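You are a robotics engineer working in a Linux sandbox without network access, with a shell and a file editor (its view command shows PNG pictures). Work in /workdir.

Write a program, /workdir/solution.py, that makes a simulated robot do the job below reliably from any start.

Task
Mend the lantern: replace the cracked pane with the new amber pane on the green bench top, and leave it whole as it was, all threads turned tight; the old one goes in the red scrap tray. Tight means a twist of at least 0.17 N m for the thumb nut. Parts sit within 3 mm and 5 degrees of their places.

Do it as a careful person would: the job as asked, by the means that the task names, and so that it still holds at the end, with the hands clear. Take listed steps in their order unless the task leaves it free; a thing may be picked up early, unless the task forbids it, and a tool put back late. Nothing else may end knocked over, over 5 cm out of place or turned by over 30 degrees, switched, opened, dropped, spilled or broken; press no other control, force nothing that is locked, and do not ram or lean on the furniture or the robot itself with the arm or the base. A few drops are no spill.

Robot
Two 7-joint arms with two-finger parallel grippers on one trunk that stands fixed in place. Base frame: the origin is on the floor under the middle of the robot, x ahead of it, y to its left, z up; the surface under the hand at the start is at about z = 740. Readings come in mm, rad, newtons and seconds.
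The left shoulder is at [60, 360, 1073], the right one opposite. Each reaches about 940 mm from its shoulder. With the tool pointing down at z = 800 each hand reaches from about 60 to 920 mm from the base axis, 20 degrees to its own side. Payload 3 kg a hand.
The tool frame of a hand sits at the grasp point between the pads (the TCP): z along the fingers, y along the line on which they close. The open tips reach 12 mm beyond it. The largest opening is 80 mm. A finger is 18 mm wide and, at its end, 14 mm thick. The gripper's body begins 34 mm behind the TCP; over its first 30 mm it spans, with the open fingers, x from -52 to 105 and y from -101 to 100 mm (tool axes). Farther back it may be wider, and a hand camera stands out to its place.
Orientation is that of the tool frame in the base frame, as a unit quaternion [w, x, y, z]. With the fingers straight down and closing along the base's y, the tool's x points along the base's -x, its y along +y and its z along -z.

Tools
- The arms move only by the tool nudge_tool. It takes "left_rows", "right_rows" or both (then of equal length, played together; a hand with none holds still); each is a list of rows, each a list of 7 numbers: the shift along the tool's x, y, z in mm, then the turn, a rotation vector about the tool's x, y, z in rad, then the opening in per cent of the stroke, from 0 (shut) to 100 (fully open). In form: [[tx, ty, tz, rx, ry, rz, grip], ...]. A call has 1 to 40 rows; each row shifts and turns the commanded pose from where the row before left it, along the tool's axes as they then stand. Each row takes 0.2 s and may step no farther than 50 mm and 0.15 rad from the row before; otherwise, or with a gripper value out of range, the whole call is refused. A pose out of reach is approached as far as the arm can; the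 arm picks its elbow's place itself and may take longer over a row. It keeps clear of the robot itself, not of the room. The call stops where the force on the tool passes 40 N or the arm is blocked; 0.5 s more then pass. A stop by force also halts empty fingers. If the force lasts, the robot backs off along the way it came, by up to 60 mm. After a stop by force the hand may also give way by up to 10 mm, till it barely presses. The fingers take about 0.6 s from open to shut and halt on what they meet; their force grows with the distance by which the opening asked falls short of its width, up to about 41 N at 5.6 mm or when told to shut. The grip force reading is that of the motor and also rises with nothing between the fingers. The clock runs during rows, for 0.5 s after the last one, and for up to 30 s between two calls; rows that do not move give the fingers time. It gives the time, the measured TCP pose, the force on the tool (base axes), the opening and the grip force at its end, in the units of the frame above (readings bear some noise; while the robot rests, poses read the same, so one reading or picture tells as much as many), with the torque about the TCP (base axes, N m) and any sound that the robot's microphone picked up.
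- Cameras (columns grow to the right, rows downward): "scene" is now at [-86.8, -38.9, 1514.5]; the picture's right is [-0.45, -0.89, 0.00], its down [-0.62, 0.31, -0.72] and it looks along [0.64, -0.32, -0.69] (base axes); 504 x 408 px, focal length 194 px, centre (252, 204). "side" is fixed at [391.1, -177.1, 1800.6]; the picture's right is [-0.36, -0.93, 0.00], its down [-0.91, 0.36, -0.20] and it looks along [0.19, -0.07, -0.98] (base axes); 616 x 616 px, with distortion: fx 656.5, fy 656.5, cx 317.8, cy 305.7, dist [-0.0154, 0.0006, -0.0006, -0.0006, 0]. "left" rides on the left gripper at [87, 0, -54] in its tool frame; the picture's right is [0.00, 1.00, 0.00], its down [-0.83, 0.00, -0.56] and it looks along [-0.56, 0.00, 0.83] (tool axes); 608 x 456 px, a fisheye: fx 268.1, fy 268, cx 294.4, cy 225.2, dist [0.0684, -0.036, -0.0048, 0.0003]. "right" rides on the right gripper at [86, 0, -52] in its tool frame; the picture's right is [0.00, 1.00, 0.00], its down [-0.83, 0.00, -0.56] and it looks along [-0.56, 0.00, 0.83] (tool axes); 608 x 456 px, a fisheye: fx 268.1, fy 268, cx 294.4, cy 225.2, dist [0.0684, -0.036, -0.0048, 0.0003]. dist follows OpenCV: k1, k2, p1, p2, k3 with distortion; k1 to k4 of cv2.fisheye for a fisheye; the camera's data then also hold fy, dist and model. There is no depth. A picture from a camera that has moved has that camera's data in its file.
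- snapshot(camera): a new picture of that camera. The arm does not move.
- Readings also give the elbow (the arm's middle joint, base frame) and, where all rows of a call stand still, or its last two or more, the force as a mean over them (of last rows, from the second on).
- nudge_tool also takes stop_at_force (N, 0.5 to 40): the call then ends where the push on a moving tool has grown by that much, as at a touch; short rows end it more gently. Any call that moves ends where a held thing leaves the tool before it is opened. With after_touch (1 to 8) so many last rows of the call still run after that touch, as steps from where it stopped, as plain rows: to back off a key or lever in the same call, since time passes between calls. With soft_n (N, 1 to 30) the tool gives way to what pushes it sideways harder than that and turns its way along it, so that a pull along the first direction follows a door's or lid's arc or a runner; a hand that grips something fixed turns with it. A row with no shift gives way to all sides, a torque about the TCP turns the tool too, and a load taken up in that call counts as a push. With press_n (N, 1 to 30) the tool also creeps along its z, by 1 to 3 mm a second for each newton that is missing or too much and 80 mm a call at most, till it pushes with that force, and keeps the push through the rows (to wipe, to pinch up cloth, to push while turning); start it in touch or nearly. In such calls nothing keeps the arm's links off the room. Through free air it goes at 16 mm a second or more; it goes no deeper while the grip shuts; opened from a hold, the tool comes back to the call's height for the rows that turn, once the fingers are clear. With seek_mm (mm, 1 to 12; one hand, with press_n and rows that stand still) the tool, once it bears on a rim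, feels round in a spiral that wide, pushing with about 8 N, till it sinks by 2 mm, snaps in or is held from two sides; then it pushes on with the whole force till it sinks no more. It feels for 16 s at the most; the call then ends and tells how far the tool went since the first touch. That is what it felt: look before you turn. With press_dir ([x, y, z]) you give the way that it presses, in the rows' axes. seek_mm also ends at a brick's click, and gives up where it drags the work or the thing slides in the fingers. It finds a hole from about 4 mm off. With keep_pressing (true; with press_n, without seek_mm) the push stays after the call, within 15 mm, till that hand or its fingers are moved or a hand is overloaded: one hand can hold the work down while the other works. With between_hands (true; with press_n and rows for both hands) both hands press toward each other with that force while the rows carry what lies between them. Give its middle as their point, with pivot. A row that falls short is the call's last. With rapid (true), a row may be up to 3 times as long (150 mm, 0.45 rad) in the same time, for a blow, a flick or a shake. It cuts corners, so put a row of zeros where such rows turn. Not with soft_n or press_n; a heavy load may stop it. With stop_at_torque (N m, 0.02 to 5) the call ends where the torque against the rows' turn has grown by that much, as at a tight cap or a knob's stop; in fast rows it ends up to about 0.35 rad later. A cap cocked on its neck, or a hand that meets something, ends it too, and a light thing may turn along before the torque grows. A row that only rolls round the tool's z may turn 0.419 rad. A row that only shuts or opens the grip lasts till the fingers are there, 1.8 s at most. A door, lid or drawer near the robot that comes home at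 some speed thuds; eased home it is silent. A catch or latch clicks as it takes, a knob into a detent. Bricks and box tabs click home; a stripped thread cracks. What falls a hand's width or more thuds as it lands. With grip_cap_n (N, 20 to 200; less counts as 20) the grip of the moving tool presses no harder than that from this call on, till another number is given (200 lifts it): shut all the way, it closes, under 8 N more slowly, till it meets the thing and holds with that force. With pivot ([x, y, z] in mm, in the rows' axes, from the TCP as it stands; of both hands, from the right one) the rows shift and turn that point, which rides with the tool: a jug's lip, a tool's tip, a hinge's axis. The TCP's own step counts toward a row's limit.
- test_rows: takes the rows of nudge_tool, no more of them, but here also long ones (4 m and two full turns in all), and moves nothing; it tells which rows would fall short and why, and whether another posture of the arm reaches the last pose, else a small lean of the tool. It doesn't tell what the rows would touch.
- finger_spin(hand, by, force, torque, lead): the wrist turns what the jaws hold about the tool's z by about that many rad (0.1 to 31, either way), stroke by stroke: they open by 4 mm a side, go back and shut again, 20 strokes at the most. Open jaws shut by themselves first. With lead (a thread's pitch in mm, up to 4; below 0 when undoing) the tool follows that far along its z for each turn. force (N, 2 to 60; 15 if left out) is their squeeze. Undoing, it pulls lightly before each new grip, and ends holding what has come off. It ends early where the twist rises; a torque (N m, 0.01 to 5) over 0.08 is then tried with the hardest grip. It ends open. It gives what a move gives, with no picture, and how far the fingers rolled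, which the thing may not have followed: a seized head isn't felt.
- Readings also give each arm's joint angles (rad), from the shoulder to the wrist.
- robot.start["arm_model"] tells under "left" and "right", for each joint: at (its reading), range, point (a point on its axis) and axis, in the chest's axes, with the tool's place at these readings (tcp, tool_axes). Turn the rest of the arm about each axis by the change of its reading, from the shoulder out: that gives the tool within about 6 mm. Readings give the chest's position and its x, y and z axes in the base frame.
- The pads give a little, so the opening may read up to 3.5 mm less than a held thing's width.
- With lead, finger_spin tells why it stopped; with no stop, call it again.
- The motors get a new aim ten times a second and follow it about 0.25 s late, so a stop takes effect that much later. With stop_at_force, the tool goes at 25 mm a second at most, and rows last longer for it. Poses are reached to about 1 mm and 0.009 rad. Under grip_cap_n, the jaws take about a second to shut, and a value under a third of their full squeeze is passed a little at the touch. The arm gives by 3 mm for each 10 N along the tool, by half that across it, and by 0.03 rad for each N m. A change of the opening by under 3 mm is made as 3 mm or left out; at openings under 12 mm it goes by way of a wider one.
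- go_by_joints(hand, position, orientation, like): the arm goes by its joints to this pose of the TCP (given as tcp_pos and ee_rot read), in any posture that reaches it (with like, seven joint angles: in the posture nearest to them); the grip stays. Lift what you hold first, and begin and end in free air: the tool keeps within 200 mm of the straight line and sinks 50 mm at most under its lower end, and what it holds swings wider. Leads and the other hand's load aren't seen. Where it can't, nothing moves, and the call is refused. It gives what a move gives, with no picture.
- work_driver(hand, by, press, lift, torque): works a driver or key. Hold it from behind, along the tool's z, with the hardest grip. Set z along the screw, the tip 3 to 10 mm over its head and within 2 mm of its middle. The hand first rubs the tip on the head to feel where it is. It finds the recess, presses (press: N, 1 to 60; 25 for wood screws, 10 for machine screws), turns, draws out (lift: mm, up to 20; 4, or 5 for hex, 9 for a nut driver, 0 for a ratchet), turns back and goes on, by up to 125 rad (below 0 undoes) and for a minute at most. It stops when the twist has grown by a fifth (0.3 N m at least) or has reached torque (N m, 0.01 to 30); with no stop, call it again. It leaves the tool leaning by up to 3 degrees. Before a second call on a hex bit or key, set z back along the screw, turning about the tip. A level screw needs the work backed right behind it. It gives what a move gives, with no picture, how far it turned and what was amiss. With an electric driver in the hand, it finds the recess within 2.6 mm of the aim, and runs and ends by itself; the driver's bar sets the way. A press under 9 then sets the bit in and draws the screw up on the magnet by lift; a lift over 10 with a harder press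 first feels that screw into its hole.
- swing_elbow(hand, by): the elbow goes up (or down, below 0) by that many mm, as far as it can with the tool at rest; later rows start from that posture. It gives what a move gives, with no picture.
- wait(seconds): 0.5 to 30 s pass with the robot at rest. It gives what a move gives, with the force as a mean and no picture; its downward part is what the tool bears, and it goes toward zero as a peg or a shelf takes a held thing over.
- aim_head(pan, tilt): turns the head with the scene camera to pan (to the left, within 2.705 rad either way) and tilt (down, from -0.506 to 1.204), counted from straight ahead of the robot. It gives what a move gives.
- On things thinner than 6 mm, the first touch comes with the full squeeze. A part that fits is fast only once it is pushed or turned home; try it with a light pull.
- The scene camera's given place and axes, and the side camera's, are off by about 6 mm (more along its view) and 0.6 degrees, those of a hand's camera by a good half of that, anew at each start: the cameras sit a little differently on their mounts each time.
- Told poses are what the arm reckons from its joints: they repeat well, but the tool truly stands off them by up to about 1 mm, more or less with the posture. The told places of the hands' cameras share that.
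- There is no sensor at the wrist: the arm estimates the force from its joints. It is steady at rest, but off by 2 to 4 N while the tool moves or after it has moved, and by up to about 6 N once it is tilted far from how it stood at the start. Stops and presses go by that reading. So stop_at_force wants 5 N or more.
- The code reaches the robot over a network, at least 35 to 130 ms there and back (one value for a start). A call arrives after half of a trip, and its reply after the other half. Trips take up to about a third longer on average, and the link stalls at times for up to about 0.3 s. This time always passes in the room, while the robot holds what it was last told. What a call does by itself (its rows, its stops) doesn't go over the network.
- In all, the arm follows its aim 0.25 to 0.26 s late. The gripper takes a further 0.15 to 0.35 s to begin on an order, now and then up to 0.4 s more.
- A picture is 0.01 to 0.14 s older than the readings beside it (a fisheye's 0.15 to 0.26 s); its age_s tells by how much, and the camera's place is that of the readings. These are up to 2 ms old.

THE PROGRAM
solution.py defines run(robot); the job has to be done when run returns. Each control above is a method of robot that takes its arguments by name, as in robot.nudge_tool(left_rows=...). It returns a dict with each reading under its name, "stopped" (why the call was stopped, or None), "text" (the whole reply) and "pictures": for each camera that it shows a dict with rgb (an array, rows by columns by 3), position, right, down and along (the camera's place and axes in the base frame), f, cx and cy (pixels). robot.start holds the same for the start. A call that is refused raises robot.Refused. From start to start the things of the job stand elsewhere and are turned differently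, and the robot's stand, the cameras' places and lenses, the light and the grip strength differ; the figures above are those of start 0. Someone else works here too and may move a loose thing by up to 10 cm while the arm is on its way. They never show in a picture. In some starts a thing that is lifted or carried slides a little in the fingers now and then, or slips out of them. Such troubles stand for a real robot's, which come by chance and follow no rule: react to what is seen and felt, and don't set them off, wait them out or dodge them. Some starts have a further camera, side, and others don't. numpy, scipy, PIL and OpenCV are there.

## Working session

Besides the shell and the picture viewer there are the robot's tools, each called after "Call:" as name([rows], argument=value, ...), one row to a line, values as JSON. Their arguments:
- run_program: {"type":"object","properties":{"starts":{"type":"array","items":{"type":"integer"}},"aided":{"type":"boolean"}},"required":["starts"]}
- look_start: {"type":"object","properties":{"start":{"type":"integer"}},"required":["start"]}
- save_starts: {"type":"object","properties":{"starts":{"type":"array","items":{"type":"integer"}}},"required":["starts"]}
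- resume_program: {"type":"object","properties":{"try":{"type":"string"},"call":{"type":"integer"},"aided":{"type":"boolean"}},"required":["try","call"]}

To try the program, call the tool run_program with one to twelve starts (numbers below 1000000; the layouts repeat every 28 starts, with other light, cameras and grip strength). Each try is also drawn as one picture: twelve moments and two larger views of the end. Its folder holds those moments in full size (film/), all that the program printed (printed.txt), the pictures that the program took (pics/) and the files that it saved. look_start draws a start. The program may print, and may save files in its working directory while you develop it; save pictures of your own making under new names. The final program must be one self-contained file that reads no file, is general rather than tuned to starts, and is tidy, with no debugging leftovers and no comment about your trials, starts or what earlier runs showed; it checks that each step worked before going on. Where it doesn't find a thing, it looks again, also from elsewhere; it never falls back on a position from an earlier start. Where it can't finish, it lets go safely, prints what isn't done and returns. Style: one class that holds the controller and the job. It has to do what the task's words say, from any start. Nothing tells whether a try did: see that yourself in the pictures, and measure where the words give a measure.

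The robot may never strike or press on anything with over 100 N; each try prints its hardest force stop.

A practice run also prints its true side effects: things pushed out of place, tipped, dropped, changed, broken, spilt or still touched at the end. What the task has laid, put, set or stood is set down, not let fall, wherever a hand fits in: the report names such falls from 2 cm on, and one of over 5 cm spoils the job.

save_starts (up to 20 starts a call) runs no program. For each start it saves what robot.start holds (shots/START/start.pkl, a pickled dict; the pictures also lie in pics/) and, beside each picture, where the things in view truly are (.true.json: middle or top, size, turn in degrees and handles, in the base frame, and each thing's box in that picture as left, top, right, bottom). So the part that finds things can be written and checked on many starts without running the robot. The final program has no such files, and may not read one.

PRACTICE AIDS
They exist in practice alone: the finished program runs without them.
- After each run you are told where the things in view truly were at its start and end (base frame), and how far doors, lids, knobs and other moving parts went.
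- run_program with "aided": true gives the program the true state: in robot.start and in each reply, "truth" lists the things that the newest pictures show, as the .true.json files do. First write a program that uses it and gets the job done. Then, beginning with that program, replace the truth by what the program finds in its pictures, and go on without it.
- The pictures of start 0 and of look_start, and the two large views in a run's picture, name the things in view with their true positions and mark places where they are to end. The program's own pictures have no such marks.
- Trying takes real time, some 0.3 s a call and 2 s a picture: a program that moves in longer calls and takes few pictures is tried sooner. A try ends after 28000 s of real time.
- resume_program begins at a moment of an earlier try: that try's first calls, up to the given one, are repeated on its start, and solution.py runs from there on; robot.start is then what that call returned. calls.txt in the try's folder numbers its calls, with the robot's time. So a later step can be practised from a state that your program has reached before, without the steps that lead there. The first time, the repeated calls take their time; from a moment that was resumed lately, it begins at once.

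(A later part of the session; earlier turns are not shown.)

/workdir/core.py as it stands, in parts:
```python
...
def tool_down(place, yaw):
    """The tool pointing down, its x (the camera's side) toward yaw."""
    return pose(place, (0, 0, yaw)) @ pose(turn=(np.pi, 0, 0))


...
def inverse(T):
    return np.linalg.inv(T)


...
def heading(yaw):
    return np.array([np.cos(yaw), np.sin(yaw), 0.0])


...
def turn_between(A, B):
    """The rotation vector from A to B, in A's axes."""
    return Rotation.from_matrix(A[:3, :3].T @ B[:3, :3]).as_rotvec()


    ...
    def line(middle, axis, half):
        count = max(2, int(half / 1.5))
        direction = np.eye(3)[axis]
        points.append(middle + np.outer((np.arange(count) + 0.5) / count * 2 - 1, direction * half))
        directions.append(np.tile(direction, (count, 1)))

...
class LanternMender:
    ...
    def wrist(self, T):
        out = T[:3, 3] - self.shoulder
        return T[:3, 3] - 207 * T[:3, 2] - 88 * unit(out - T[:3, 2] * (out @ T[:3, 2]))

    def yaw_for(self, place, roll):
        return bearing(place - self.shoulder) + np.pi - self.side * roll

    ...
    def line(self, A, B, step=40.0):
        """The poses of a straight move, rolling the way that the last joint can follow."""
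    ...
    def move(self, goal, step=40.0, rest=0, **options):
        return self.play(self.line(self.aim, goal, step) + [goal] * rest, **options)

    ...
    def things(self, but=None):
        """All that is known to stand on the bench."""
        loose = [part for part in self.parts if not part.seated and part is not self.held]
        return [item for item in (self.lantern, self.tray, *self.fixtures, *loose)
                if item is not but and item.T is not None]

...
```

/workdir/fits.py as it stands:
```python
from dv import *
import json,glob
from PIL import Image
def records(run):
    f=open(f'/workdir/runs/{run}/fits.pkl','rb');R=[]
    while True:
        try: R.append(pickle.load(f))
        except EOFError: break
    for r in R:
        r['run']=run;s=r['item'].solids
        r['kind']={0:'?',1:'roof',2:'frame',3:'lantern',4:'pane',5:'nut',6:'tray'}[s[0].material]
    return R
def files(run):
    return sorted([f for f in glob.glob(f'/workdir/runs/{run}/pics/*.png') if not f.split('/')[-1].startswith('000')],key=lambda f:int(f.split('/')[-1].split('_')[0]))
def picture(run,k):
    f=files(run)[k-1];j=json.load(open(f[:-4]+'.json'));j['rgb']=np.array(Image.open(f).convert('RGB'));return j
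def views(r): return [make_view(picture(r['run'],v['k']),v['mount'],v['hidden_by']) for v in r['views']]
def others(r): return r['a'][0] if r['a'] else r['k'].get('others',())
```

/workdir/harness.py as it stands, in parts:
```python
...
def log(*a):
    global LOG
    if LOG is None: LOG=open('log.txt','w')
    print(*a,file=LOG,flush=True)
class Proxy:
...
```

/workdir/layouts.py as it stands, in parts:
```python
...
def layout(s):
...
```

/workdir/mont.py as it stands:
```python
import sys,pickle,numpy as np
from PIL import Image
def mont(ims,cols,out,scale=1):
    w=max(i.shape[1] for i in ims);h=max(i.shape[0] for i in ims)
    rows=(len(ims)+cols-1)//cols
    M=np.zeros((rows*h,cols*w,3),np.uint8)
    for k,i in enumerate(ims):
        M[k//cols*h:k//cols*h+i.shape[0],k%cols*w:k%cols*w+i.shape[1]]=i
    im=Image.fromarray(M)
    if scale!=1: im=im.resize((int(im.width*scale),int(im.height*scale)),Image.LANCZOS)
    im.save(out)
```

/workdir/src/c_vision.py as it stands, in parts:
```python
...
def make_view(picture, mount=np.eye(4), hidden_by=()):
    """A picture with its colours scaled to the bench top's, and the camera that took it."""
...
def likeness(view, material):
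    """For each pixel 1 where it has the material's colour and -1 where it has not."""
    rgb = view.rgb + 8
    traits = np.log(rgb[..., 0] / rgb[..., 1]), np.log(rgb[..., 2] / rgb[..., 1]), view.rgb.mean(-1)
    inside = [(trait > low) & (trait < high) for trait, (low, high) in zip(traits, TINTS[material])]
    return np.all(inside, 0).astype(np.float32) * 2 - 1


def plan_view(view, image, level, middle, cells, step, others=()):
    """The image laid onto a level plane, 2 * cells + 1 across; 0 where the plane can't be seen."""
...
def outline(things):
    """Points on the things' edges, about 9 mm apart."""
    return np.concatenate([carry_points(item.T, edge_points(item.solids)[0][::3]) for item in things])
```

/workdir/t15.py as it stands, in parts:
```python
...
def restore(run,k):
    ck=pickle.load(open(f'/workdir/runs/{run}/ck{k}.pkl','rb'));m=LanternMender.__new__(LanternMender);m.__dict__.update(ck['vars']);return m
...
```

```bash
cd /workdir && cat src/f_job.py; cat harness.py; cat t15.py; cat ed.py
```

```text
    # ----------------------------------------------------------------------------- handling

    def take(self, part, goal=None):
        """Close the fingers on the part, in a way that also lets the hand bring it to goal."""
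        for _ in range(6):
            places = [self.where(part)] + ([] if goal is None else [goal])
            grasp = self.best_of([(G, [T @ G for T in places]) for G in part.grasps])
            if grasp is None and part.kind == "pane":
                grasp = self.best_of([(G, [places[0] @ G, raised(places[0] @ G, 35)]) for G in LEANING_GRASPS], 4)
            if grasp is None:
                raise RuntimeError(f"{part.name} is out of reach")
            self.opening = part.opening
            self.travel(raised(places[0] @ grasp, 35))
            if not self.locate(self.lantern if part.seated else part):
                continue
            target = self.where(part) @ grasp
            self.align(raised(target, 26))
            if self.descend(target, step=5) < 2.5:
                hold = inverse(self.tool()) @ self.where(part)
                self.set_opening(0)
                if abs(self.read("gripper_width") - part.width) < 3.6:
                    self.held, self.hold = part, pose((hold[0, 3], inverse(grasp)[1, 3], hold[2, 3]))
                    self.hold[:3, :3] = inverse(grasp)[:3, :3]
                    return
                self.set_opening(part.opening)
            self.move(raised(target, 35))
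        raise RuntimeError(f"{part.name} can't be grasped")

    def lift(self):
        """Draw the held part straight up out of its seat."""
        part = self.held
        height = part.depth + 10 if part.seated else 28
        part.seated = False
        self.assemble()
        goal = raised(self.aim, height)
        if not self.move(goal, step=8):
            raise RuntimeError(f"{part.name} is stuck")

    def let_go(self, seated=False):
        part, self.held = self.held, None
        part.T, part.seated = self.tool() @ self.hold, seated
        self.assemble()
        self.set_opening(part.opening)
        self.move(raised(self.aim, 35), step=20, rest=4)

    def bare_spots(self, radius, near=None):
        """Poses for the held part on the bench, with this much bare bench round them."""
        places = np.array([place for place, bare in self.spots if bare > radius + 15]).reshape(-1, 3)
        free = np.all([distance_to(item, places + 5 * UP) > radius + 30 for item in self.things()], 0)
        if self.old_pane is None or self.old_pane.seated:
            free &= distance_to(self.tray, places) > radius + 75
        return [pose(place) for place in places[free]]

    def set_down(self, spots, choose):
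        """Stand the held part on the first of the spots for which choose gives a tool pose."""
        for spot in spots:
            goal = choose(spot)
            if goal is None:
                continue
            self.travel(raised(goal, 25))
            self.check_hold(self.look())
            goal = self.stood_up(goal, BENCH)
            self.move(raised(goal, 10), step=10)
            if self.descend(raised(goal, -4)) < 12:
                return
            self.move(raised(goal, 25))
        raise RuntimeError(f"there is no place to put {self.held.name}")

    def stood_up(self, tool, level):
        """The tool's pose, close to this one, that has the held part upright on this level."""
        T = tool @ self.hold
        return upright(T[0, 3], T[1, 3], level, yaw_of(T)) @ inverse(self.hold)

    def park(self):
        part = self.held
        radius = max(np.linalg.norm(np.abs(s.middle[:2]) + s.half[:2]) for s in part.solids)
        self.set_down(self.bare_spots(radius), lambda spot: self.carry_pose(spot, any_yaw=True, margin=12))
        self.let_go()
        self.locate(part)

    def regrasp(self):
        """Stand the held pane on the bench, and shift the fingers round it to the middle of its top."""
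        pane, slot = self.held, self.lantern.T @ self.held.home
        grasp = min(pane.grasps[:2], key=lambda G: np.linalg.norm(turn_between(G, inverse(self.hold))))

        def choose(spot):
            poses = [spot @ upright(0, 0, 0, yaw) for yaw in np.arange(0, 2 * np.pi, 0.25)]
            T = self.best_of([(T, [T @ grasp, T @ inverse(self.hold)]) for T in poses], 25)
            return None if T is None else T @ inverse(self.hold)

        self.set_down(self.bare_spots(45), choose)
        target = self.tool() @ self.hold @ grasp
        self.held = None
        self.set_opening(12.5)
        self.move(target, step=6, rest=1)
        self.held, self.hold = pane, inverse(grasp)
        self.set_opening(0)
        self.lift()

    def seat_pose(self, rise=0.0):
        """The tool's pose that has the held part in its place in the lantern."""
        part = self.held
        turns = (0, np.pi) if part.kind == "pane" else (0,)
        for turn in turns:
            goal = self.carry_pose(self.lantern.T @ raised(part.home, rise) @ upright(0, 0, 0, turn), part.kind == "nut", 1)
            if goal is not None:
                return goal
        return None

    def seat(self, rise=0.0):
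        """Lower the held part into its place in the lantern, or to rise above it."""
        part = self.held
        for _ in range(8):
            goal = self.seat_pose(rise)
            if goal is None:
                raise RuntimeError(f"{part.name} can't be brought to its place")
            self.travel(raised(goal, part.depth + 10))
            view = self.look()
            self.check_hold(view)
            if not self.locate(self.lantern, view):
                continue
            T = self.lantern.T @ raised(part.home, rise)
            turn = wrapped(yaw_of(self.tool() @ self.hold) - yaw_of(T), 1e-6 if part.kind == "nut" else np.pi)
            goal = upright(*T[:3, 3], yaw_of(self.tool() @ self.hold) - turn) @ inverse(self.hold)
            self.align(raised(goal, part.depth + 4))
            if self.lower(goal, part.depth):
                return
            self.move(at_height(self.aim, goal[2, 3] + part.depth + 10), step=8)
        raise RuntimeError(f"{part.name} doesn't go into its place")

    def lower(self, goal, depth):
        """Lower the held part by depth into goal, feeling for the way in if it bears on a rim."""
        entered = raised(goal, max(depth - 7, -1))
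        if self.descend(entered) > 3:
            self.play([self.aim] * 3, press_n=8, seek_mm=4)
            self.aim = self.tool()
            if self.aim[2, 3] > entered[2, 3] + 3:
                return False
            goal = at_height(self.aim, goal[2, 3])
        if self.aim[2, 3] > goal[2, 3] + 8:
            self.descend(raised(goal, 5), step=5)
        return self.descend(raised(goal, -2)) < 4.5

    def lay_in_tray(self):
        """Lean the held pane over the tray's floor, set its foot down and let it sink on a finger."""
        pane = self.held
        for _ in range(4):
            options = []
            for yaw in yaw_of(self.tray.T) + np.arange(0, 2 * np.pi, np.pi / 12):
                foot = upright(*self.tray.T[:2, 3], BENCH + 5.5, yaw) @ pose((0, 42, 0), (0.66, 0, 0))
                for turn in (0, np.pi):
                    goal = foot @ upright(0, 0, 0, turn) @ inverse(self.hold)
                    options.append(((goal, -heading(yaw + np.pi / 2)), [goal, raised(goal, 40)]))
            choice = self.best_of(options, 3)
            if choice is None:
                raise RuntimeError("the scrap tray is out of reach")
            goal, away = choice
            before = self.tray.T
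            self.travel(raised(goal, 40))
            if self.locate(self.tray):
                goal = self.tray.T @ inverse(before) @ goal
                self.move(raised(goal, 8), step=10)
                if self.descend(raised(goal, -4)) < 10:
                    break
                self.move(raised(goal, 40))
        else:
            raise RuntimeError("the cracked pane doesn't go into the tray")
        self.held = None
        self.parts.remove(pane)
        self.move(raised(self.aim, 1))
        for width in (12, 24, 40, 60, 80):
            self.set_opening(width)
        self.move(shifted(self.aim, 5 * away - 4 * UP), step=3)
        self.move(shifted(self.aim, 12 * away), step=3, rest=1)
        self.move(raised(self.aim, 60), step=20, rest=4)

    # --------------------------------------------------------------------------------- nuts

    def stroke_range(self, place):
        """The longest run of rolls through which the hand has room at this place."""
        rolls = np.arange(ROLLS[0], ROLLS[1], 0.05)
        tall = [item for item in self.things() if item is not self.lantern]
        free = np.array([*self.rooms([tool_down(place, self.yaw_for(place, roll)) for roll in rolls], things=tall)]) > 12
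        edges = np.flatnonzero(np.diff(np.r_[0, free, 0])).reshape(-1, 2)
        first, last = max(edges, key=lambda run: run[1] - run[0], default=(0, 0))
        if last - first < 6:
            raise RuntimeError("there is no room to turn a nut")
        return sorted(self.yaw_for(place, rolls[[first, last - 1]]))

    def yaw(self, T):
        return self.yaw_for(T[:3, 3], self.attitude(T)[1])

    def rolling(self, place, first, last, rise=0.0):
        """The poses of a roll about the tool's own axis, from one yaw to another."""
        shares = np.linspace(0, 1, int(abs(last - first) / 0.4) + 2)[1:]
        return [tool_down(place + rise * share * UP, first + (last - first) * share) for share in shares]

    def grip_anew(self, place, yaw, then=()):
        """Open, roll the hand back to yaw, close it on the nut with the TCP at place and go on through then."""
        now = self.yaw(self.aim)
        back = [self.aim, tool_down(place, now), *self.rolling(place, now, yaw)]
        self.play(back, [self.held.opening] * len(back))
        self.aim = self.tool()
        self.play([back[-1], back[-1], *then], [self.held.opening] + [0] * (1 + len(then)))

    def unscrew(self):
        nut = self.held
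        place = self.where(nut)[:3, 3] + NUT_GRIP * UP
        low, high = self.stroke_range(place)
        turns = 0.0
        for needed in THREAD / PITCH + np.array([0.6, 2.0, 4.0]):
            while turns < needed:
                more = min((high - low) / (2 * np.pi), needed - turns + 0.01)
                before, after = np.minimum(THREAD, np.array([turns, turns + more]) * PITCH)
                start = place + before * UP
                self.grip_anew(start, low, self.rolling(start, low, low + more * 2 * np.pi, after - before))
                turns += more
            self.hold = inverse(tool_down((0, 0, self.tool()[2, 3] - self.where(nut)[2, 3] - THREAD), 0))
            if self.comes_off():
                return
        raise RuntimeError("a thumb nut doesn't come off")

    def comes_off(self):
        """Raise the nut a little. If the lantern rises with it, lower it again."""
        start = self.aim
        self.held.seated = False
        self.assemble()
        self.move(raised(start, 6), step=3, rest=4)
        found = fit(self.lantern, [self.look()], self.things(but=self.lantern), (5, 5, 4, 0.04, 0.04, 0.1))
        self.held.seated = True
        if (found.T @ self.held.home)[2, 3] < self.where(self.held)[2, 3] + 2.5:
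            return True
        self.move(start, step=2)
        return False

    def screw_down(self):
        """Turn the nut, which rests on its stud, down till it is tight."""
        place = at_height(self.tool() @ self.hold, BENCH + SEAT["nut"] + NUT_GRIP)[:3, 3]
        low, high = self.stroke_range(place)
        turns = 0.0
        while turns < THREAD / PITCH + 3:
            self.grip_anew(place + max(0, THREAD - turns * PITCH) * UP, high)
            while self.yaw(self.aim) > low + 0.3:
                turns += self.press_round(self.yaw(self.aim) - low - 0.2, stop_at_torque=0.25) / (2 * np.pi)
                if self.state["stopped"] and turns > THREAD / PITCH - 1 and self.twist() >= TIGHT:
                    return
        raise RuntimeError("a thumb nut doesn't get tight")

    def press_round(self, angle, **options):
        """Turn the nut clockwise, pressing so that the lantern stays put. Tells how far it went."""
        start, count = self.aim, int(angle / 0.4) + 1
        self.play([start @ pose(turn=(0, 0, angle * (k + 1) / count)) for k in range(count)], press_n=10, **options)
        return self.yaw(start) - self.yaw(self.aim)

    def twist(self):
        """The twist that the nut takes, as the mean of a few short pulls."""
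        readings = []
        for _ in range(4):
            self.press_round(0.05)
            readings.append(self.read("moment")[2])
        return np.mean(readings)

    # -------------------------------------------------------------------------------- steps

    def take_off(self, part):
        self.take(part)
        if part.kind == "nut":
            self.unscrew()
        self.lift()
        self.park()

    def scrap_old_pane(self):
        if self.old_pane is None:
            middle = self.lantern.T[:3, 3]
            places = [tool_down(middle + 185 * UP, yaw_of(self.lantern.T) + yaw) @ pose((30, 0, 0)) for yaw in QUARTERS]
            self.spot_crack([self.look(place) for place in self.usable(places, width=self.opening)])
        if self.old_pane is None:
            raise RuntimeError("no pane shows a crack")
        self.take(self.old_pane)
        self.lift()
        self.lay_in_tray()

    def put_on(self, part):
        self.take(part, None if part.kind == "nut" else self.lantern.T @ part.home)
        self.lift()
        if part.kind == "pane" and self.hold[2, 2] > -0.997:
            self.regrasp()
        self.seat(THREAD if part.kind == "nut" else 0)
        if part.kind == "nut":
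            self.screw_down()
        self.let_go(seated=True)
        self.locate(self.lantern)

    def steps(self):
        first, second = self.nuts
        return [("find the things", self.take_stock),
                ("take off the first nut", lambda: self.take_off(first)),
                ("take off the second nut", lambda: self.take_off(second)),
                ("take off the roof", lambda: self.take_off(self.roof)),
                ("take off the frame", lambda: self.take_off(self.frame)),
                ("put the cracked pane in the tray", self.scrap_old_pane),
                ("put in the new pane", lambda: self.put_on(self.new_pane)),
                ("put on the frame", lambda: self.put_on(self.frame)),
                ("put on the roof", lambda: self.put_on(self.roof)),
                ("screw on the first nut", lambda: self.put_on(second)),
                ("screw on the second nut", lambda: self.put_on(first)),
                ("draw back", self.draw_back)]

    def draw_back(self):
        self.opening = 80.0
        self.travel(tool_down((350, -330 * self.side, BENCH + 380), np.pi))

    def mend(self):
        steps = self.steps()
        for number, (_, step) in enumerate(steps):
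            try:
                step()
            except (RuntimeError, LookupError, self.robot.Refused) as trouble:
                print(f"Stopped: {trouble}. Not done: {', '.join(name for name, _ in steps[number:])}.")
                return
        print("The lantern is mended.")


def run(robot):
    LanternMender(robot).mend()
"""dev harness: logging + checkpoints around core.LanternMender"""
import sys,os,pickle,time,json,traceback,builtins
sys.path.insert(0,'/workdir')
import numpy as np, core
from core import *
np.set_printoptions(suppress=True,precision=2,linewidth=250)
LOG=None
def log(*a):
    global LOG
    if LOG is None: LOG=open('log.txt','w')
    print(*a,file=LOG,flush=True)
class Proxy:
    def __init__(s,r,n0=0):
        s.r=r;s.n=n0;s.t=r.start.get('time_s',0);s.start=r.start;s.Refused=r.Refused;s.truth=r.start.get('truth',[]);s.m=None;s.snaps=0;s.verbose=True
    def __getattr__(s,name):
        f=getattr(s.r,name)
        def g(**k):
            o=f(**k);s.n+=1;s.t=o.get('time_s',s.t)
            if name=='snapshot': s.snaps+=1;s.truth=o.get('truth',[]);log(f'  #{s.n} snap')
            else:
                h=s.m.hand if s.m else 'right'
                extra=[l[:110] for l in o['text'].split('\n') if l and not l.startswith(('left','right','time_s','chest','head'))]
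                rows=k.get(h+'_rows',[])
                opt={a:b for a,b in k.items() if not a.endswith('_rows')}
                if h+'_tcp_pos' in o: log(f"  #{s.n} [{s.t:.0f}] {name if name!='nudge_tool' else len(rows)} {opt or ''} p{o[h+'_tcp_pos']} F{o[h+'_contact_force']} Mz{o[h+'_moment'][2]} w{o[h+'_gripper_width']} q7 {o[h+'_joint angles'][6]}",*extra)
            return o
        return g
def fmt(T): return f"({T[0,3]:.1f},{T[1,3]:.1f},{T[2,3]:.1f} yaw{np.degrees(yaw_of(T)):.1f} tilt{np.degrees(np.arccos(min(1,abs(T[2,2])))):.1f})"
def install(m,P):
    f0=core.fit;mv=core.make_view;REC=open('fits.pkl','wb')
    def make_view(*a,**k):
        v=mv(*a,**k);v.k=P.snaps;v.n=P.n;return v
    core.make_view=make_view
    def fit(item,views,*a,**k):
        rec=dict(item=thing(item.solids,item.T),views=[dict(k=v.k,n=v.n,mount=inverse(v.told)@v.T,hidden_by=v.hidden_by) for v in views],a=a,k=k,truth=P.truth,hand=m.hand)
        r=f0(item,views,*a,**k);rec['r']=r;pickle.dump(rec,REC);REC.flush();c=carry_points(r.T,np.mean([np.min([s.middle-s.half for s in item.solids[:1]],0),np.max([s.middle+s.half for s in item.solids[:1]],0)],0))
        T=[t for t in P.truth if 'centre' in t];tt=''
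        want={id(NUT):'nut',id(ROOF):'roof',id(FRAME):'frame',id(TRAY):'tray'}.get(id(item.solids),'pane' if item.solids[0] is PANE[0] else 'white lantern')
        T=[t for t in T if want in t['name']]
        if T:
            t=min(T,key=lambda t:np.linalg.norm(np.array(t['centre'])-c))
            top=carry_points(r.T,[0,0,t['size'][2]/2]);tt=f" err{top-np.array(t['centre'])} {np.degrees(wrapped(yaw_of(r.T)-np.radians(t['yaw']),np.pi/2)):.1f} tilt{t['tilt']}"
        log(f"    fit {want} {len(views)}v share {r.share:.2f} n{r.count} {fmt(r.T)} moved{r.T[:3,3]-item.T[:3,3]}{tt}")
        return r
    core.fit=fit
    s0=core.search
    def search(*a,**k):
        r=s0(*a,**k);log('    search',a[1][0][0],[(round(s,2),fmt(T)) for s,T in r]);return r
    core.search=search
    c0=core.crack_share
    def crack(*a):
        r=c0(*a)
        if r is not None: log('    crack',fmt(a[1]),round(r,3))
        return r
    core.crack_share=crack
    for name in 'find take lift let_go park regrasp seat lower lay_in_tray unscrew screw_down twist stroke_range comes_off check_hold calibrate'.split()+EXTRA:
        def wrap(name,f):
            def g(self,*a,**k):
                log(f' > {name}',*[getattr(x,'name','') for x in a]);r=f(self,*a,**k)
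                if name=='check_hold': log('    hold',self.hold[:3,3],Rotation.from_matrix(self.hold[:3,:3]@np.diag([1,-1,-1])).as_rotvec().round(3).tolist())
                elif r is not None and name!='calibrate': log(f' < {name}',r)
                return r
            return g
        if hasattr(LanternMender,name): setattr(LanternMender,name,wrap(name,getattr(LanternMender,name)))
EXTRA=[]
def run(robot,resume=None,until=None,before=None):
    first=0
    if resume:
        ck=pickle.load(open(resume,'rb'));P=Proxy(robot,ck['n']);P.start=ck['start']
        m=LanternMender.__new__(LanternMender);m.__dict__.update(ck['vars']);m.robot=P;first=ck['step']
    else:
        P=Proxy(robot);m=LanternMender(P)
    P.m=m;install(m,P)
    if before: before(m)
    all_steps=m.steps;t0=time.time()
    def steps():
        out=[]
        for k,(name,f) in enumerate(all_steps()):
            if k<first or (until is not None and k>until): continue
            def g(k=k,name=name,f=f):
                log(f'== step {k} {name} call {P.n} t {P.t:.0f} real {time.time()-t0:.0f} cpu {time.process_time():.0f}')
                v={a:b for a,b in vars(m).items() if a not in('robot','steps')}
                pickle.dump(dict(vars=v,n=P.n,step=k,start={a:b for a,b in P.start.items() if a!='pictures'}),open(f'ck{k}.pkl','wb'))
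                try: f()
                except BaseException as e:
                    log(traceback.format_exc());raise
            out.append((name,g))
        return out
    m.steps=steps
    m.mend()
    log(f'== end call {P.n} t {P.t:.0f} real {time.time()-t0:.0f} cpu {time.process_time():.0f}')
from fits import *
import sys
def restore(run,k):
    ck=pickle.load(open(f'/workdir/runs/{run}/ck{k}.pkl','rb'));m=LanternMender.__new__(LanternMender);m.__dict__.update(ck['vars']);return m
def draw(m,extra=()):
    im=np.zeros((560,480,3),np.uint8);c=m.lantern.T[:2,3]
    f=lambda p:(int((p[0]-100)/2),int(280-(p[1]-(150 if c[1]>0 else -200))/2))
    for p,r in m.spots: cv2.circle(im,f(p),4,(0,int(min(255,r*2)),0) if r<106 else (0,255,255),-1)
    for p in outline(m.things()+list(extra)): cv2.circle(im,f(p),1,(255,80,80),-1)
    return im
if __name__=='__main__':
    mont([draw(restore(f'024_start{s}',3)) for s in (3,9,12,22)],4,'my/m.png')
def sub(path,old,new,count=1):
    p='/workdir/src/'+path;s=open(p).read()
    assert s.count(old)>=1,(path,old[:60])
    assert count!=1 or s.count(old)==1,('many',path,old[:60])
    open(p,'w').write(s.replace(old,new))
def block(path,start,end,new):
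    p='/workdir/src/'+path;s=open(p).read()
    i=s.index(start);j=s.index(end,i+1) if end else len(s)
    open(p,'w').write(s[:i]+new+s[j:])
```

```bash
cd /workdir && cat layouts.py t11.py fits.py dv.py | head -150; ls shots | head -50; ls runs | tail -12; python3 t11.py | head -40
```

```text
import json,glob,pickle,numpy as np
def layout(s):
    L={'nuts':set()}
    for f in glob.glob(f'/workdir/shots/{s}/pics/*.true.json'):
        for t in json.load(open(f))['things']:
            n=t['name']
            if 'centre' not in t: continue
            if n=='thumb nut': L['nuts'].add(tuple(t['centre']))
            elif n=='amber pane':
                if t['centre'][2]<793: L['new']=t
            else: L[n]=t
    return L
if __name__=='__main__':
  for s in range(28):
    L=layout(s)
    sh={'L':np.array([60,360]),'R':np.array([60,-360])}
    out=f'{s:2d} '
    if 'leaflet' in L:
        lf=L['leaflet'];a=np.radians(lf['yaw']);u=np.array([np.cos(a),np.sin(a)]);n=np.array([-u[1],u[0]])
        out+=' '.join(f"nut(u{(np.array(p[:2])-lf['centre'][:2])@u:5.0f} n{(np.array(p[:2])-lf['centre'][:2])@n:5.0f})" for p in sorted(L['nuts']))
    for k,v in sh.items():
        out+=f" |{k} nuts "+' '.join(f"{np.linalg.norm(np.array(p[:2])-v):.0f}" for p in L['nuts'])+f" new {np.linalg.norm(L['new']['centre'][:2]-v):.0f}"
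        if 'red scrap tray' in L: out+=f" tray {np.linalg.norm(L['red scrap tray']['centre'][:2]-v):.0f}"
    print(out)
from layouts import *
for s in range(28):
    L=layout(s)
    f=lambda n:(f"({L[n]['centre'][0]:4.0f},{L[n]['centre'][1]:5.0f},{L[n]['yaw']:5.0f})" if n in L else '-')
    print(s,'lan',f('white lantern'),'new',f('new'),'tray',f('red scrap tray'),'leaf',f('leaflet'),[k for k in L if k not in('nuts','white lantern','new','red scrap tray','leaflet')] if s==0 else '')
from dv import *
import json,glob
from PIL import Image
def records(run):
    f=open(f'/workdir/runs/{run}/fits.pkl','rb');R=[]
    while True:
        try: R.append(pickle.load(f))
        except EOFError: break
    for r in R:
        r['run']=run;s=r['item'].solids
        r['kind']={0:'?',1:'roof',2:'frame',3:'lantern',4:'pane',5:'nut',6:'tray'}[s[0].material]
    return R
def files(run):
    return sorted([f for f in glob.glob(f'/workdir/runs/{run}/pics/*.png') if not f.split('/')[-1].startswith('000')],key=lambda f:int(f.split('/')[-1].split('_')[0]))
def picture(run,k):
    f=files(run)[k-1];j=json.load(open(f[:-4]+'.json'));j['rgb']=np.array(Image.open(f).convert('RGB'));return j
def views(r): return [make_view(picture(r['run'],v['k']),v['mount'],v['hidden_by']) for v in r['views']]
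def others(r): return r['a'][0] if r['a'] else r['k'].get('others',())
import pickle,sys,time
sys.path.insert(0,'/workdir')
from core import *
from mont import mont
np.set_printoptions(suppress=True,precision=3,linewidth=200)
def toolpose(o,h):
    q=o[h+'_ee_rot'];T=np.eye(4);T[:3,:3]=Rotation.from_quat([*q[1:],q[0]]).as_matrix();T[:3,3]=o[h+'_tcp_pos'];return T
def lview(l,h,mount=np.eye(4)):
    return make_view(l['pic'],mount,[thing(PALM+fingers(l['o'][h+'_gripper_width']),toolpose(l['o'],h))])
def tpose(t):
    return upright(*t['centre'][:2],t['centre'][2]-t['size'][2]/2,np.radians(t['yaw']))
def tget(truth,name): return [t for t in truth if t['name']==name and 'centre' in t]
def overlay(view,item,others=(),k=2,reach=2,crop=None,outline=False):
    im=cv2.resize(np.clip(view.rgb*1.3,0,255).astype(np.uint8),None,fx=k,fy=k,interpolation=cv2.INTER_CUBIC)
    if outline:
        H,W=im.shape[:2];px=(np.stack(np.meshgrid(np.arange(W),np.arange(H)),-1).reshape(-1,2)+.5)/k-.5
        d,m,t=cast(view.T[:3,3],rays_through(view,px),[item,*others,*view.hidden_by]);lab=(m*2+t).reshape(H,W)
        e=(lab!=np.roll(lab,1,0))|(lab!=np.roll(lab,1,1));im[e]=(0,255,255)
    else:
        pts,px,n,w=find_edges(view,item,others,reach)
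        if len(pts):
            q=project(view,carry_points(item.T,pts));e=np.abs(((q-px)*n).sum(1))
            for a,b,ww,ee in zip(q,px,w,e):
                c=(0,0,255) if ww<=0 else (0,255,0) if ee<.5 else (255,255,0) if ee<1 else (255,0,0)
                cv2.circle(im,tuple(int(v) for v in np.round((a+.5)*k-.5)),1,c,-1)
    if crop is not None:
        c=project(view,carry_points(item.T,[0,0,crop[0]]))*k;r=crop[1]*k
        im=cv2.getRectSubPix(im,(2*r,2*r),(float(round(c[0])),float(round(c[1]))))
    return im
def walls(skip=None):
    out=[]
    for k,(x,y) in enumerate([(0,-52),(52,0),(0,52),(-52,0)]):
        if k!=skip: out.append(solid('amber',(-42,42) if x==0 else (x-2.5,x+2.5),(-42,42) if y==0 else (y-2.5,y+2.5),(12,99)))
    return out
CLOSED=BODY+walls()+moved(FRAME,pose((0,0,100)))+moved(ROOF,pose((0,0,114)))+sum([moved(NUT,pose((x,y,120))) for x,y in STUDS],[])
0
1
10
11
12
13
14
15
16
17
18
19
2
20
21
22
23
24
25
26
27
3
4
5
6
7
8
9
019_start0
020_start0
021_start0
021_start9
022_start0
023_start12
023_start3
023_start9
024_start12
024_start22
024_start3
024_start9
0 lan ( 621, -303,  -50) new ( 620, -505,  -90) tray ( 480, -520,  -90) leaf - ['lantern frame', 'lantern roof', 'cracked pane']
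1 lan ( 561, -233, -142) new ( 620, -555,  -90) tray ( 480, -570,  -90) leaf ( 772,  -77,  -89) 
2 lan ( 512, -215,  -75) new ( 620, -555,  -90) tray ( 477, -440,  138) leaf ( 712, -220,  -85) 
3 lan ( 443, -189,  -93) new ( 520, -605,  -90) tray ( 502, -452,    9) leaf ( 696, -161,  -93) 
4 lan ( 613,  298, -113) new ( 866,   81,  -45) tray - leaf - 
5 lan ( 610,  149,  -65) new ( 866,  -60,  -45) tray ( 694, -102,  130) leaf ( 682,  389,  -41) 
6 lan ( 635, -247, -119) new ( 620, -555,  -90) tray ( 483, -490,  -20) leaf ( 825,  -91,  -90) 
7 lan ( 422, -163, -131) new ( 520, -505,  -90) tray ( 392, -396,  174) leaf ( 686,  -42,  -93) 
8 lan ( 569,  240,  -90) new ( 866,   11,  -45) tray ( 699,  -25, -135) leaf ( 711,  419,  -38) 
9 lan ( 669,   48,  -33) new ( 866,  -60,  -45) tray ( 778, -170,  -45) leaf ( 670,  388,  -48) 
10 lan ( 616,  270,   -9) new ( 866,   11,  -45) tray - leaf ( 700,  452,  -44) 
11 lan ( 668,   91,  -89) new ( 866,   11,  -45) tray ( 778,  -99,  -45) leaf ( 697,  407,  -52) 
12 lan ( 594,  235,  -45) new ( 866,   81,  -45) tray ( 733,   30,  -41) leaf ( 679,  485,  -59) 
13 lan ( 635,  135,  -54) new ( 866,  -60,  -45) tray ( 778, -170,  -45) leaf ( 666,  402,  -40) 
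14 lan ( 539, -212,  -75) new ( 570, -555,  -90) tray ( 445, -496,  168) leaf ( 734, -123,  -89) 
15 lan ( 593, -220,  -61) new ( 570, -605,  -90) tray ( 423, -524,  -47) leaf ( 769, -150,  -90) 
16 lan ( 528, -316, -106) new ( 620, -505,  -90) tray ( 480, -520,  -90) leaf ( 794, -144,  -91) 
17 lan ( 658,  233,   29) new ( 866,   81,  -45) tray ( 768,    6, -135) leaf ( 643,  506,  -43) 
18 lan ( 634,  257,  -36) new ( 902,  -25,  -45) tray - leaf ( 748,  407,  -42) 
19 lan ( 517,  338,  -55) new ( 866,   81,  -45) tray ( 660,  128,  149) leaf ( 707,  478,  -37) 
20 lan ( 480, -256, -119) new ( 570, -605,  -90) tray ( 430, -620,  -90) leaf ( 667, -238,  -93) 
21 lan ( 588, -133,  -29) new ( 620, -505,  -90) tray ( 491, -456, -126) leaf ( 795,  -50,  -95) 
22 lan ( 440, -191,  -88) new ( 570, -505,  -90) tray ( 448, -467,  -14) leaf ( 703,  -61,  -79) 
23 lan ( 447, -340, -122) new ( 570, -555,  -90) tray ( 430, -570,  -90) leaf ( 713, -162,  -99) 
24 lan ( 707,   69,  -74) new ( 902,  -25,  -45) tray ( 813, -134,  -45) leaf ( 741,  317,  -51) 
25 lan ( 425, -257, -140) new ( 520, -605,  -90) tray ( 380, -620,  -90) leaf ( 673, -138,  -79) 
26 lan ( 591,  123,  -80) new ( 866,  -60,  -45) tray ( 718, -108,  179) leaf ( 667,  392,  -49) 
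27 lan ( 586, -203,  -22) new ( 620, -505,  -90) tray ( 484, -415,  152) leaf ( 784,  -89,  -92) 
```

```bash
cd /workdir && cat > t16.py <<'E'
from dv import *
from PIL import Image
import glob
ims=[]
for s in (3,22,7,9,12,24):
    f=glob.glob(f'shots/{s}/pics/*scene.png')[0]
    ims.append(np.array(Image.open(f).convert('RGB')))
mont(ims,3,'my/m.png')
E
python3 t16.py; cat mont.py
```

```text
import sys,pickle,numpy as np
from PIL import Image
def mont(ims,cols,out,scale=1):
    w=max(i.shape[1] for i in ims);h=max(i.shape[0] for i in ims)
    rows=(len(ims)+cols-1)//cols
    M=np.zeros((rows*h,cols*w,3),np.uint8)
    for k,i in enumerate(ims):
        M[k//cols*h:k//cols*h+i.shape[0],k%cols*w:k%cols*w+i.shape[1]]=i
    im=Image.fromarray(M)
    if scale!=1: im=im.resize((int(im.width*scale),int(im.height*scale)),Image.LANCZOS)
    im.save(out)
```

View /workdir/my/m.png

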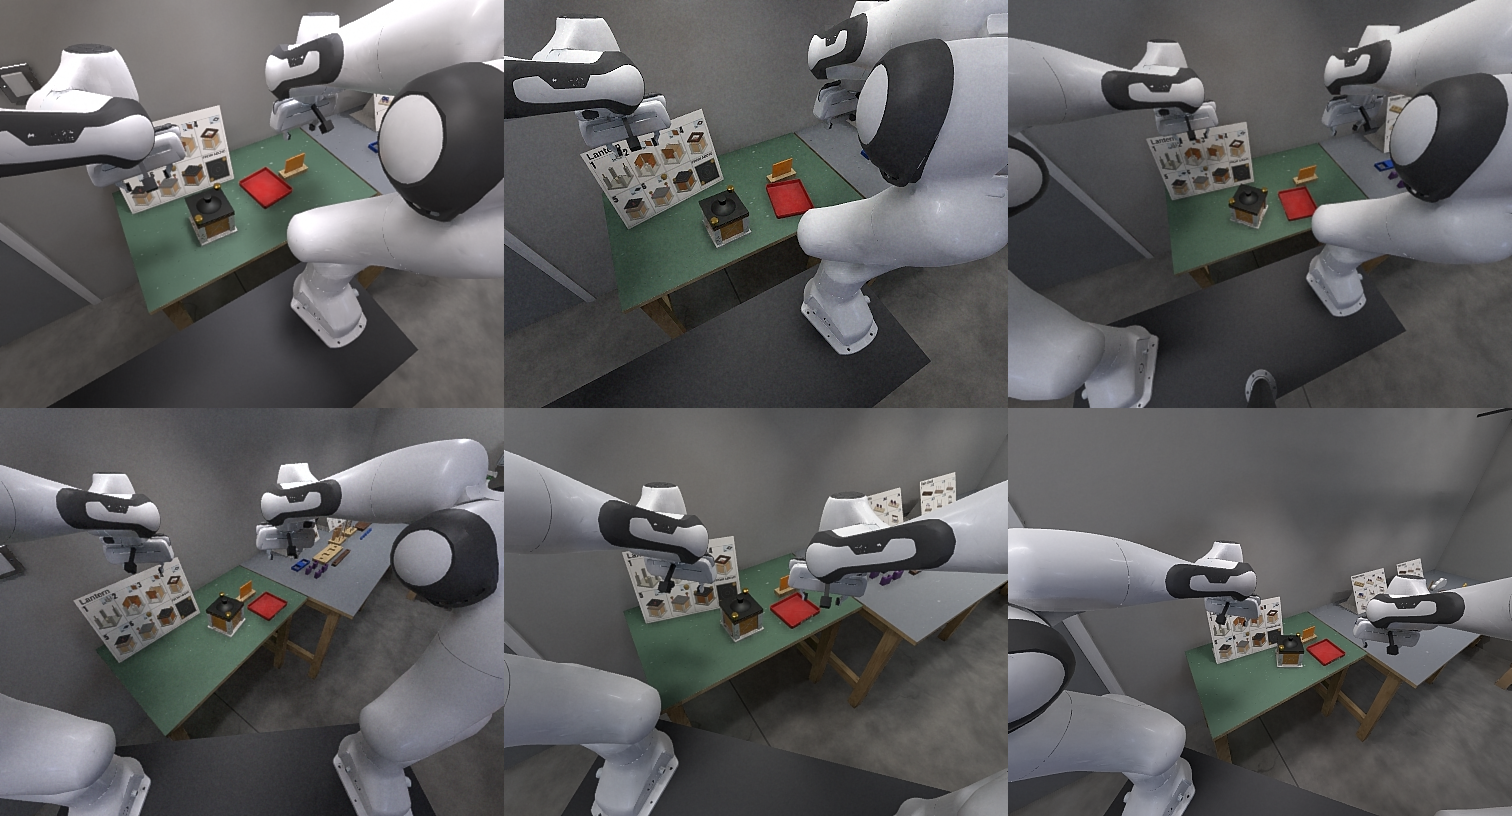

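```bash
cd /workdir && cat > t17.py <<'E'
from layouts import *
out=[]
for s in range(28):
    L=layout(s)
    if 'cracked pane' not in L: out.append(f'{s}:-');continue
    c=np.array(L['white lantern']['centre'][:2]);p=np.array(L['cracked pane']['centre'][:2]);sh=np.array([60,360*np.sign(c[1])])
    a=np.arctan2(*(p-c)[::-1]);b=np.arctan2(*(sh-c)[::-1])
    out.append(f"{s}:{np.degrees((a-b+np.pi)%(2*np.pi)-np.pi):.0f}/{np.degrees(a-np.radians(L['white lantern']['yaw']))%360:.0f}")
print(*out)
E
python3 t17.py
cat > solution.py <<'E'
import sys;sys.path.insert(0,'/workdir')
import harness,core
from core import *
def run(robot):
    P=harness.Proxy(robot);m=LanternMender(P);P.m=m
    m.move(tool_down((300,430,1150),np.pi)) if 0 else None
    for b in (0.45,-0.3):
      for roll in (0,-0.9,0.9,-2.9):
        out=[]
        for h in (15,170):
          for d in (380,360,340,320,300,280):
            p=m.shoulder+d*heading(b);p[2]=740+h
            T=tool_down(p,m.yaw_for(p,roll))
            rows=[];A=m.aim
            for B in m.line(m.aim,T):
                rows.append(np.round([*(inverse(A)@B)[:3,3],*turn_between(A,B),100],5).tolist());A=B
            o=robot.test_rows(right_rows=rows)
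            t=[l for l in o['text'].split('\n') if l and not l.startswith(('left','right_','time_s','chest','head'))]
            harness.log(b,roll,h,d,round(np.linalg.norm(m.wrist(T)-m.shoulder)),t)
E
```

```text
0:35/271 1:-65/271 2:-2/270 3:-26/271 4:-16/270 5:46/270 6:-41/269 7:-69/271 8:12/269 9:85/271 10:90/270 11:25/270 12:58/270 13:58/270 14:-2/270 15:15/270 16:-22/269 17:131/270 18:64/270 19:37/269 20:-42/270 21:38/270 22:-22/270 23:-34/270 24:40/270 25:-66/270 26:33/269 27:51/269
```

Call:
run_program(starts=[7], aided=true)

```text
start 7: the program ran to its end; ended at 8 s after 96 calls; force stops 0; side effects: none; picture: runs/025_start7/film.png
truly, at the start (base frame, mm): white lantern middle [422.0, -163.0, 807.0], turned -131.0 degrees; amber pane middle [461.0, -197.0, 795.0], turned -131.0 degrees; amber pane middle [456.0, -124.0, 795.0], turned -41.0 degrees; amber pane middle [387.0, -202.0, 795.0], turned -41.0 degrees; amber pane middle [520.0, -505.0, 791.0], turned -90.0 degrees; lantern frame middle [422.0, -163.0, 847.0], turned -131.0 degrees; lantern roof middle [422.0, -163.0, 878.0], turned -131.0 degrees; thumb nut middle [417.0, -89.0, 871.0], turned -131.0 degrees; thumb nut middle [426.0, -236.0, 871.0], turned -131.0 degrees; cracked pane middle [382.0, -129.0, 795.0], turned -131.0 degrees; red scrap tray top [392.0, -396.0, 744.0], turned 174.0 degrees; leaflet middle [686.0, -42.0, 885.0], turned -93.0 degrees; red scrap tray middle [392.0, -396.0, 752.0], turned 174.0 degrees
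truly, at the end (base frame, mm): white lantern middle [422.0, -163.0, 807.0], turned -131.0 degrees; amber pane middle [461.0, -197.0, 795.0], turned -131.0 degrees; amber pane middle [456.0, -124.0, 795.0], turned -41.0 degrees; amber pane middle [387.0, -202.0, 795.0], turned -41.0 degrees; amber pane middle [520.0, -505.0, 791.0], turned -90.0 degrees; lantern frame middle [422.0, -163.0, 847.0], turned -131.0 degrees; lantern roof middle [422.0, -163.0, 878.0], turned -131.0 degrees; thumb nut middle [417.0, -89.0, 871.0], turned -131.0 degrees; thumb nut middle [426.0, -236.0, 871.0], turned -131.0 degrees; cracked pane middle [382.0, -129.0, 795.0], turned -131.0 degrees; red scrap tray top [392.0, -396.0, 744.0], turned 174.0 degrees; leaflet middle [686.0, -42.0, 885.0], turned -93.0 degrees; red scrap tray middle [392.0, -396.0, 752.0], turned 174.0 degrees
```

```bash
cd /workdir && cut -c1-170 runs/025_start7/log.txt | awk 'NR%1==0' | sed 's/Nothing moved//' | head -100 | cut -c1-150 | awk '{k=$0; $1=$2=$3=$4=$5=""; c[$0]=c[$0] " | " substr(k,1,22)} END{for(x in c) print x, "::", c[x]}' | cut -c1-900
```

```text
     ['every row is in reach'] ::  | 0.45 0 15 380 312 ['ev | 0.45 0 15 360 294 ['ev | 0.45 0 15 340 275 ['ev | 0.45 0 15 320 257 ['ev | 0.45 0 15 300 239 ['ev | 0.45 0 15 280 222 ['ev | 0.45 0 170 380 295 ['e | 0.45 0 170 360 276 ['e | 0.45 0 170 340 256 ['e | 0.45 0 170 320 236 ['e | 0.45 0 170 300 217 ['e | 0.45 0 170 280 197 ['e | 0.45 -0.9 15 380 312 [ | 0.45 -0.9 15 360 294 [ | 0.45 -0.9 15 340 275 [ | 0.45 -0.9 15 320 257 [ | 0.45 -0.9 15 300 239 [ | 0.45 -0.9 15 280 222 [ | 0.45 -0.9 170 380 295  | 0.45 -0.9 170 360 276  | 0.45 -0.9 170 340 256  | 0.45 -0.9 170 320 236  | 0.45 -0.9 170 300 217  | 0.45 -0.9 170 280 197  | 0.45 0.9 15 380 312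 [' | 0.45 0.9 15 360 294 [' | 0.45 0.9 15 340 275 [' | 0.45 0.9 15 320 257 [' | 0.45 0.9 15 300 239 [' | 0.45 0.9 15 280 222 [' | 0.45 0.9 170 380 295 [ | 0.45 0.9 170 360 276 [ | 0.45 0.9 170 340 256 [ | 0.45 0.9 170 320 236 [ | 0.45 0.9 170 
     ['right hand would fall short: row 23, 24 (row 23: joint 3, 7 at its end (1 is at the shoulder); short by 9.0 mm and 0.07 rad; an ::  | 0.45 -2.9 15 280 222 [
```

```bash
cd /workdir && cat > t18.py <<'E'
from t15 import *
ims=[]
for s in (3,9,12,22):
    run=f'024_start{s}';m=restore(run,1);R=records(run)
    ks={}
    for r in R:
        for v in r['views']: ks.setdefault(v['k'],v)
    n=[r for r in R if len(r['views'])>2 and r['kind']=='lantern'][0]['views'][-1]['k']
    V=[make_view(picture(run,k),m.mount,ks[k]['hidden_by'] if k in ks else ()) for k in range(3,n+1)]
    c=m.lantern.T[:3,3];t=time.time()
    plans=np.array([plan_view(v,likeness(v,'bench'),BENCH,c,150,4.0) for v in V]);print(time.time()-t,len(V))
    cnt=(plans>0.5).sum(0)
    b=(cnt>0).astype(np.uint8);b2=cv2.morphologyEx(cv2.morphologyEx(b,cv2.MORPH_CLOSE,np.ones((3,3))),cv2.MORPH_OPEN,np.ones((5,5)))
    im=np.dstack([np.minimum(cnt*40,255),b2*150,(plans!=0).any(0)*100]).astype(np.uint8)
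    for p in outline(m.things()): im[int((p[1]-c[1])/4+150.5),int((p[0]-c[0])/4+150.5)]=255
    ims.append(im[::-1])
mont(ims,4,'my/m.png',1.3)
E
python3 t18.py
```

```text
0.21594476699829102 8
0.28621745109558105 11
0.28523707389831543 11
0.20105767250061035 8
```

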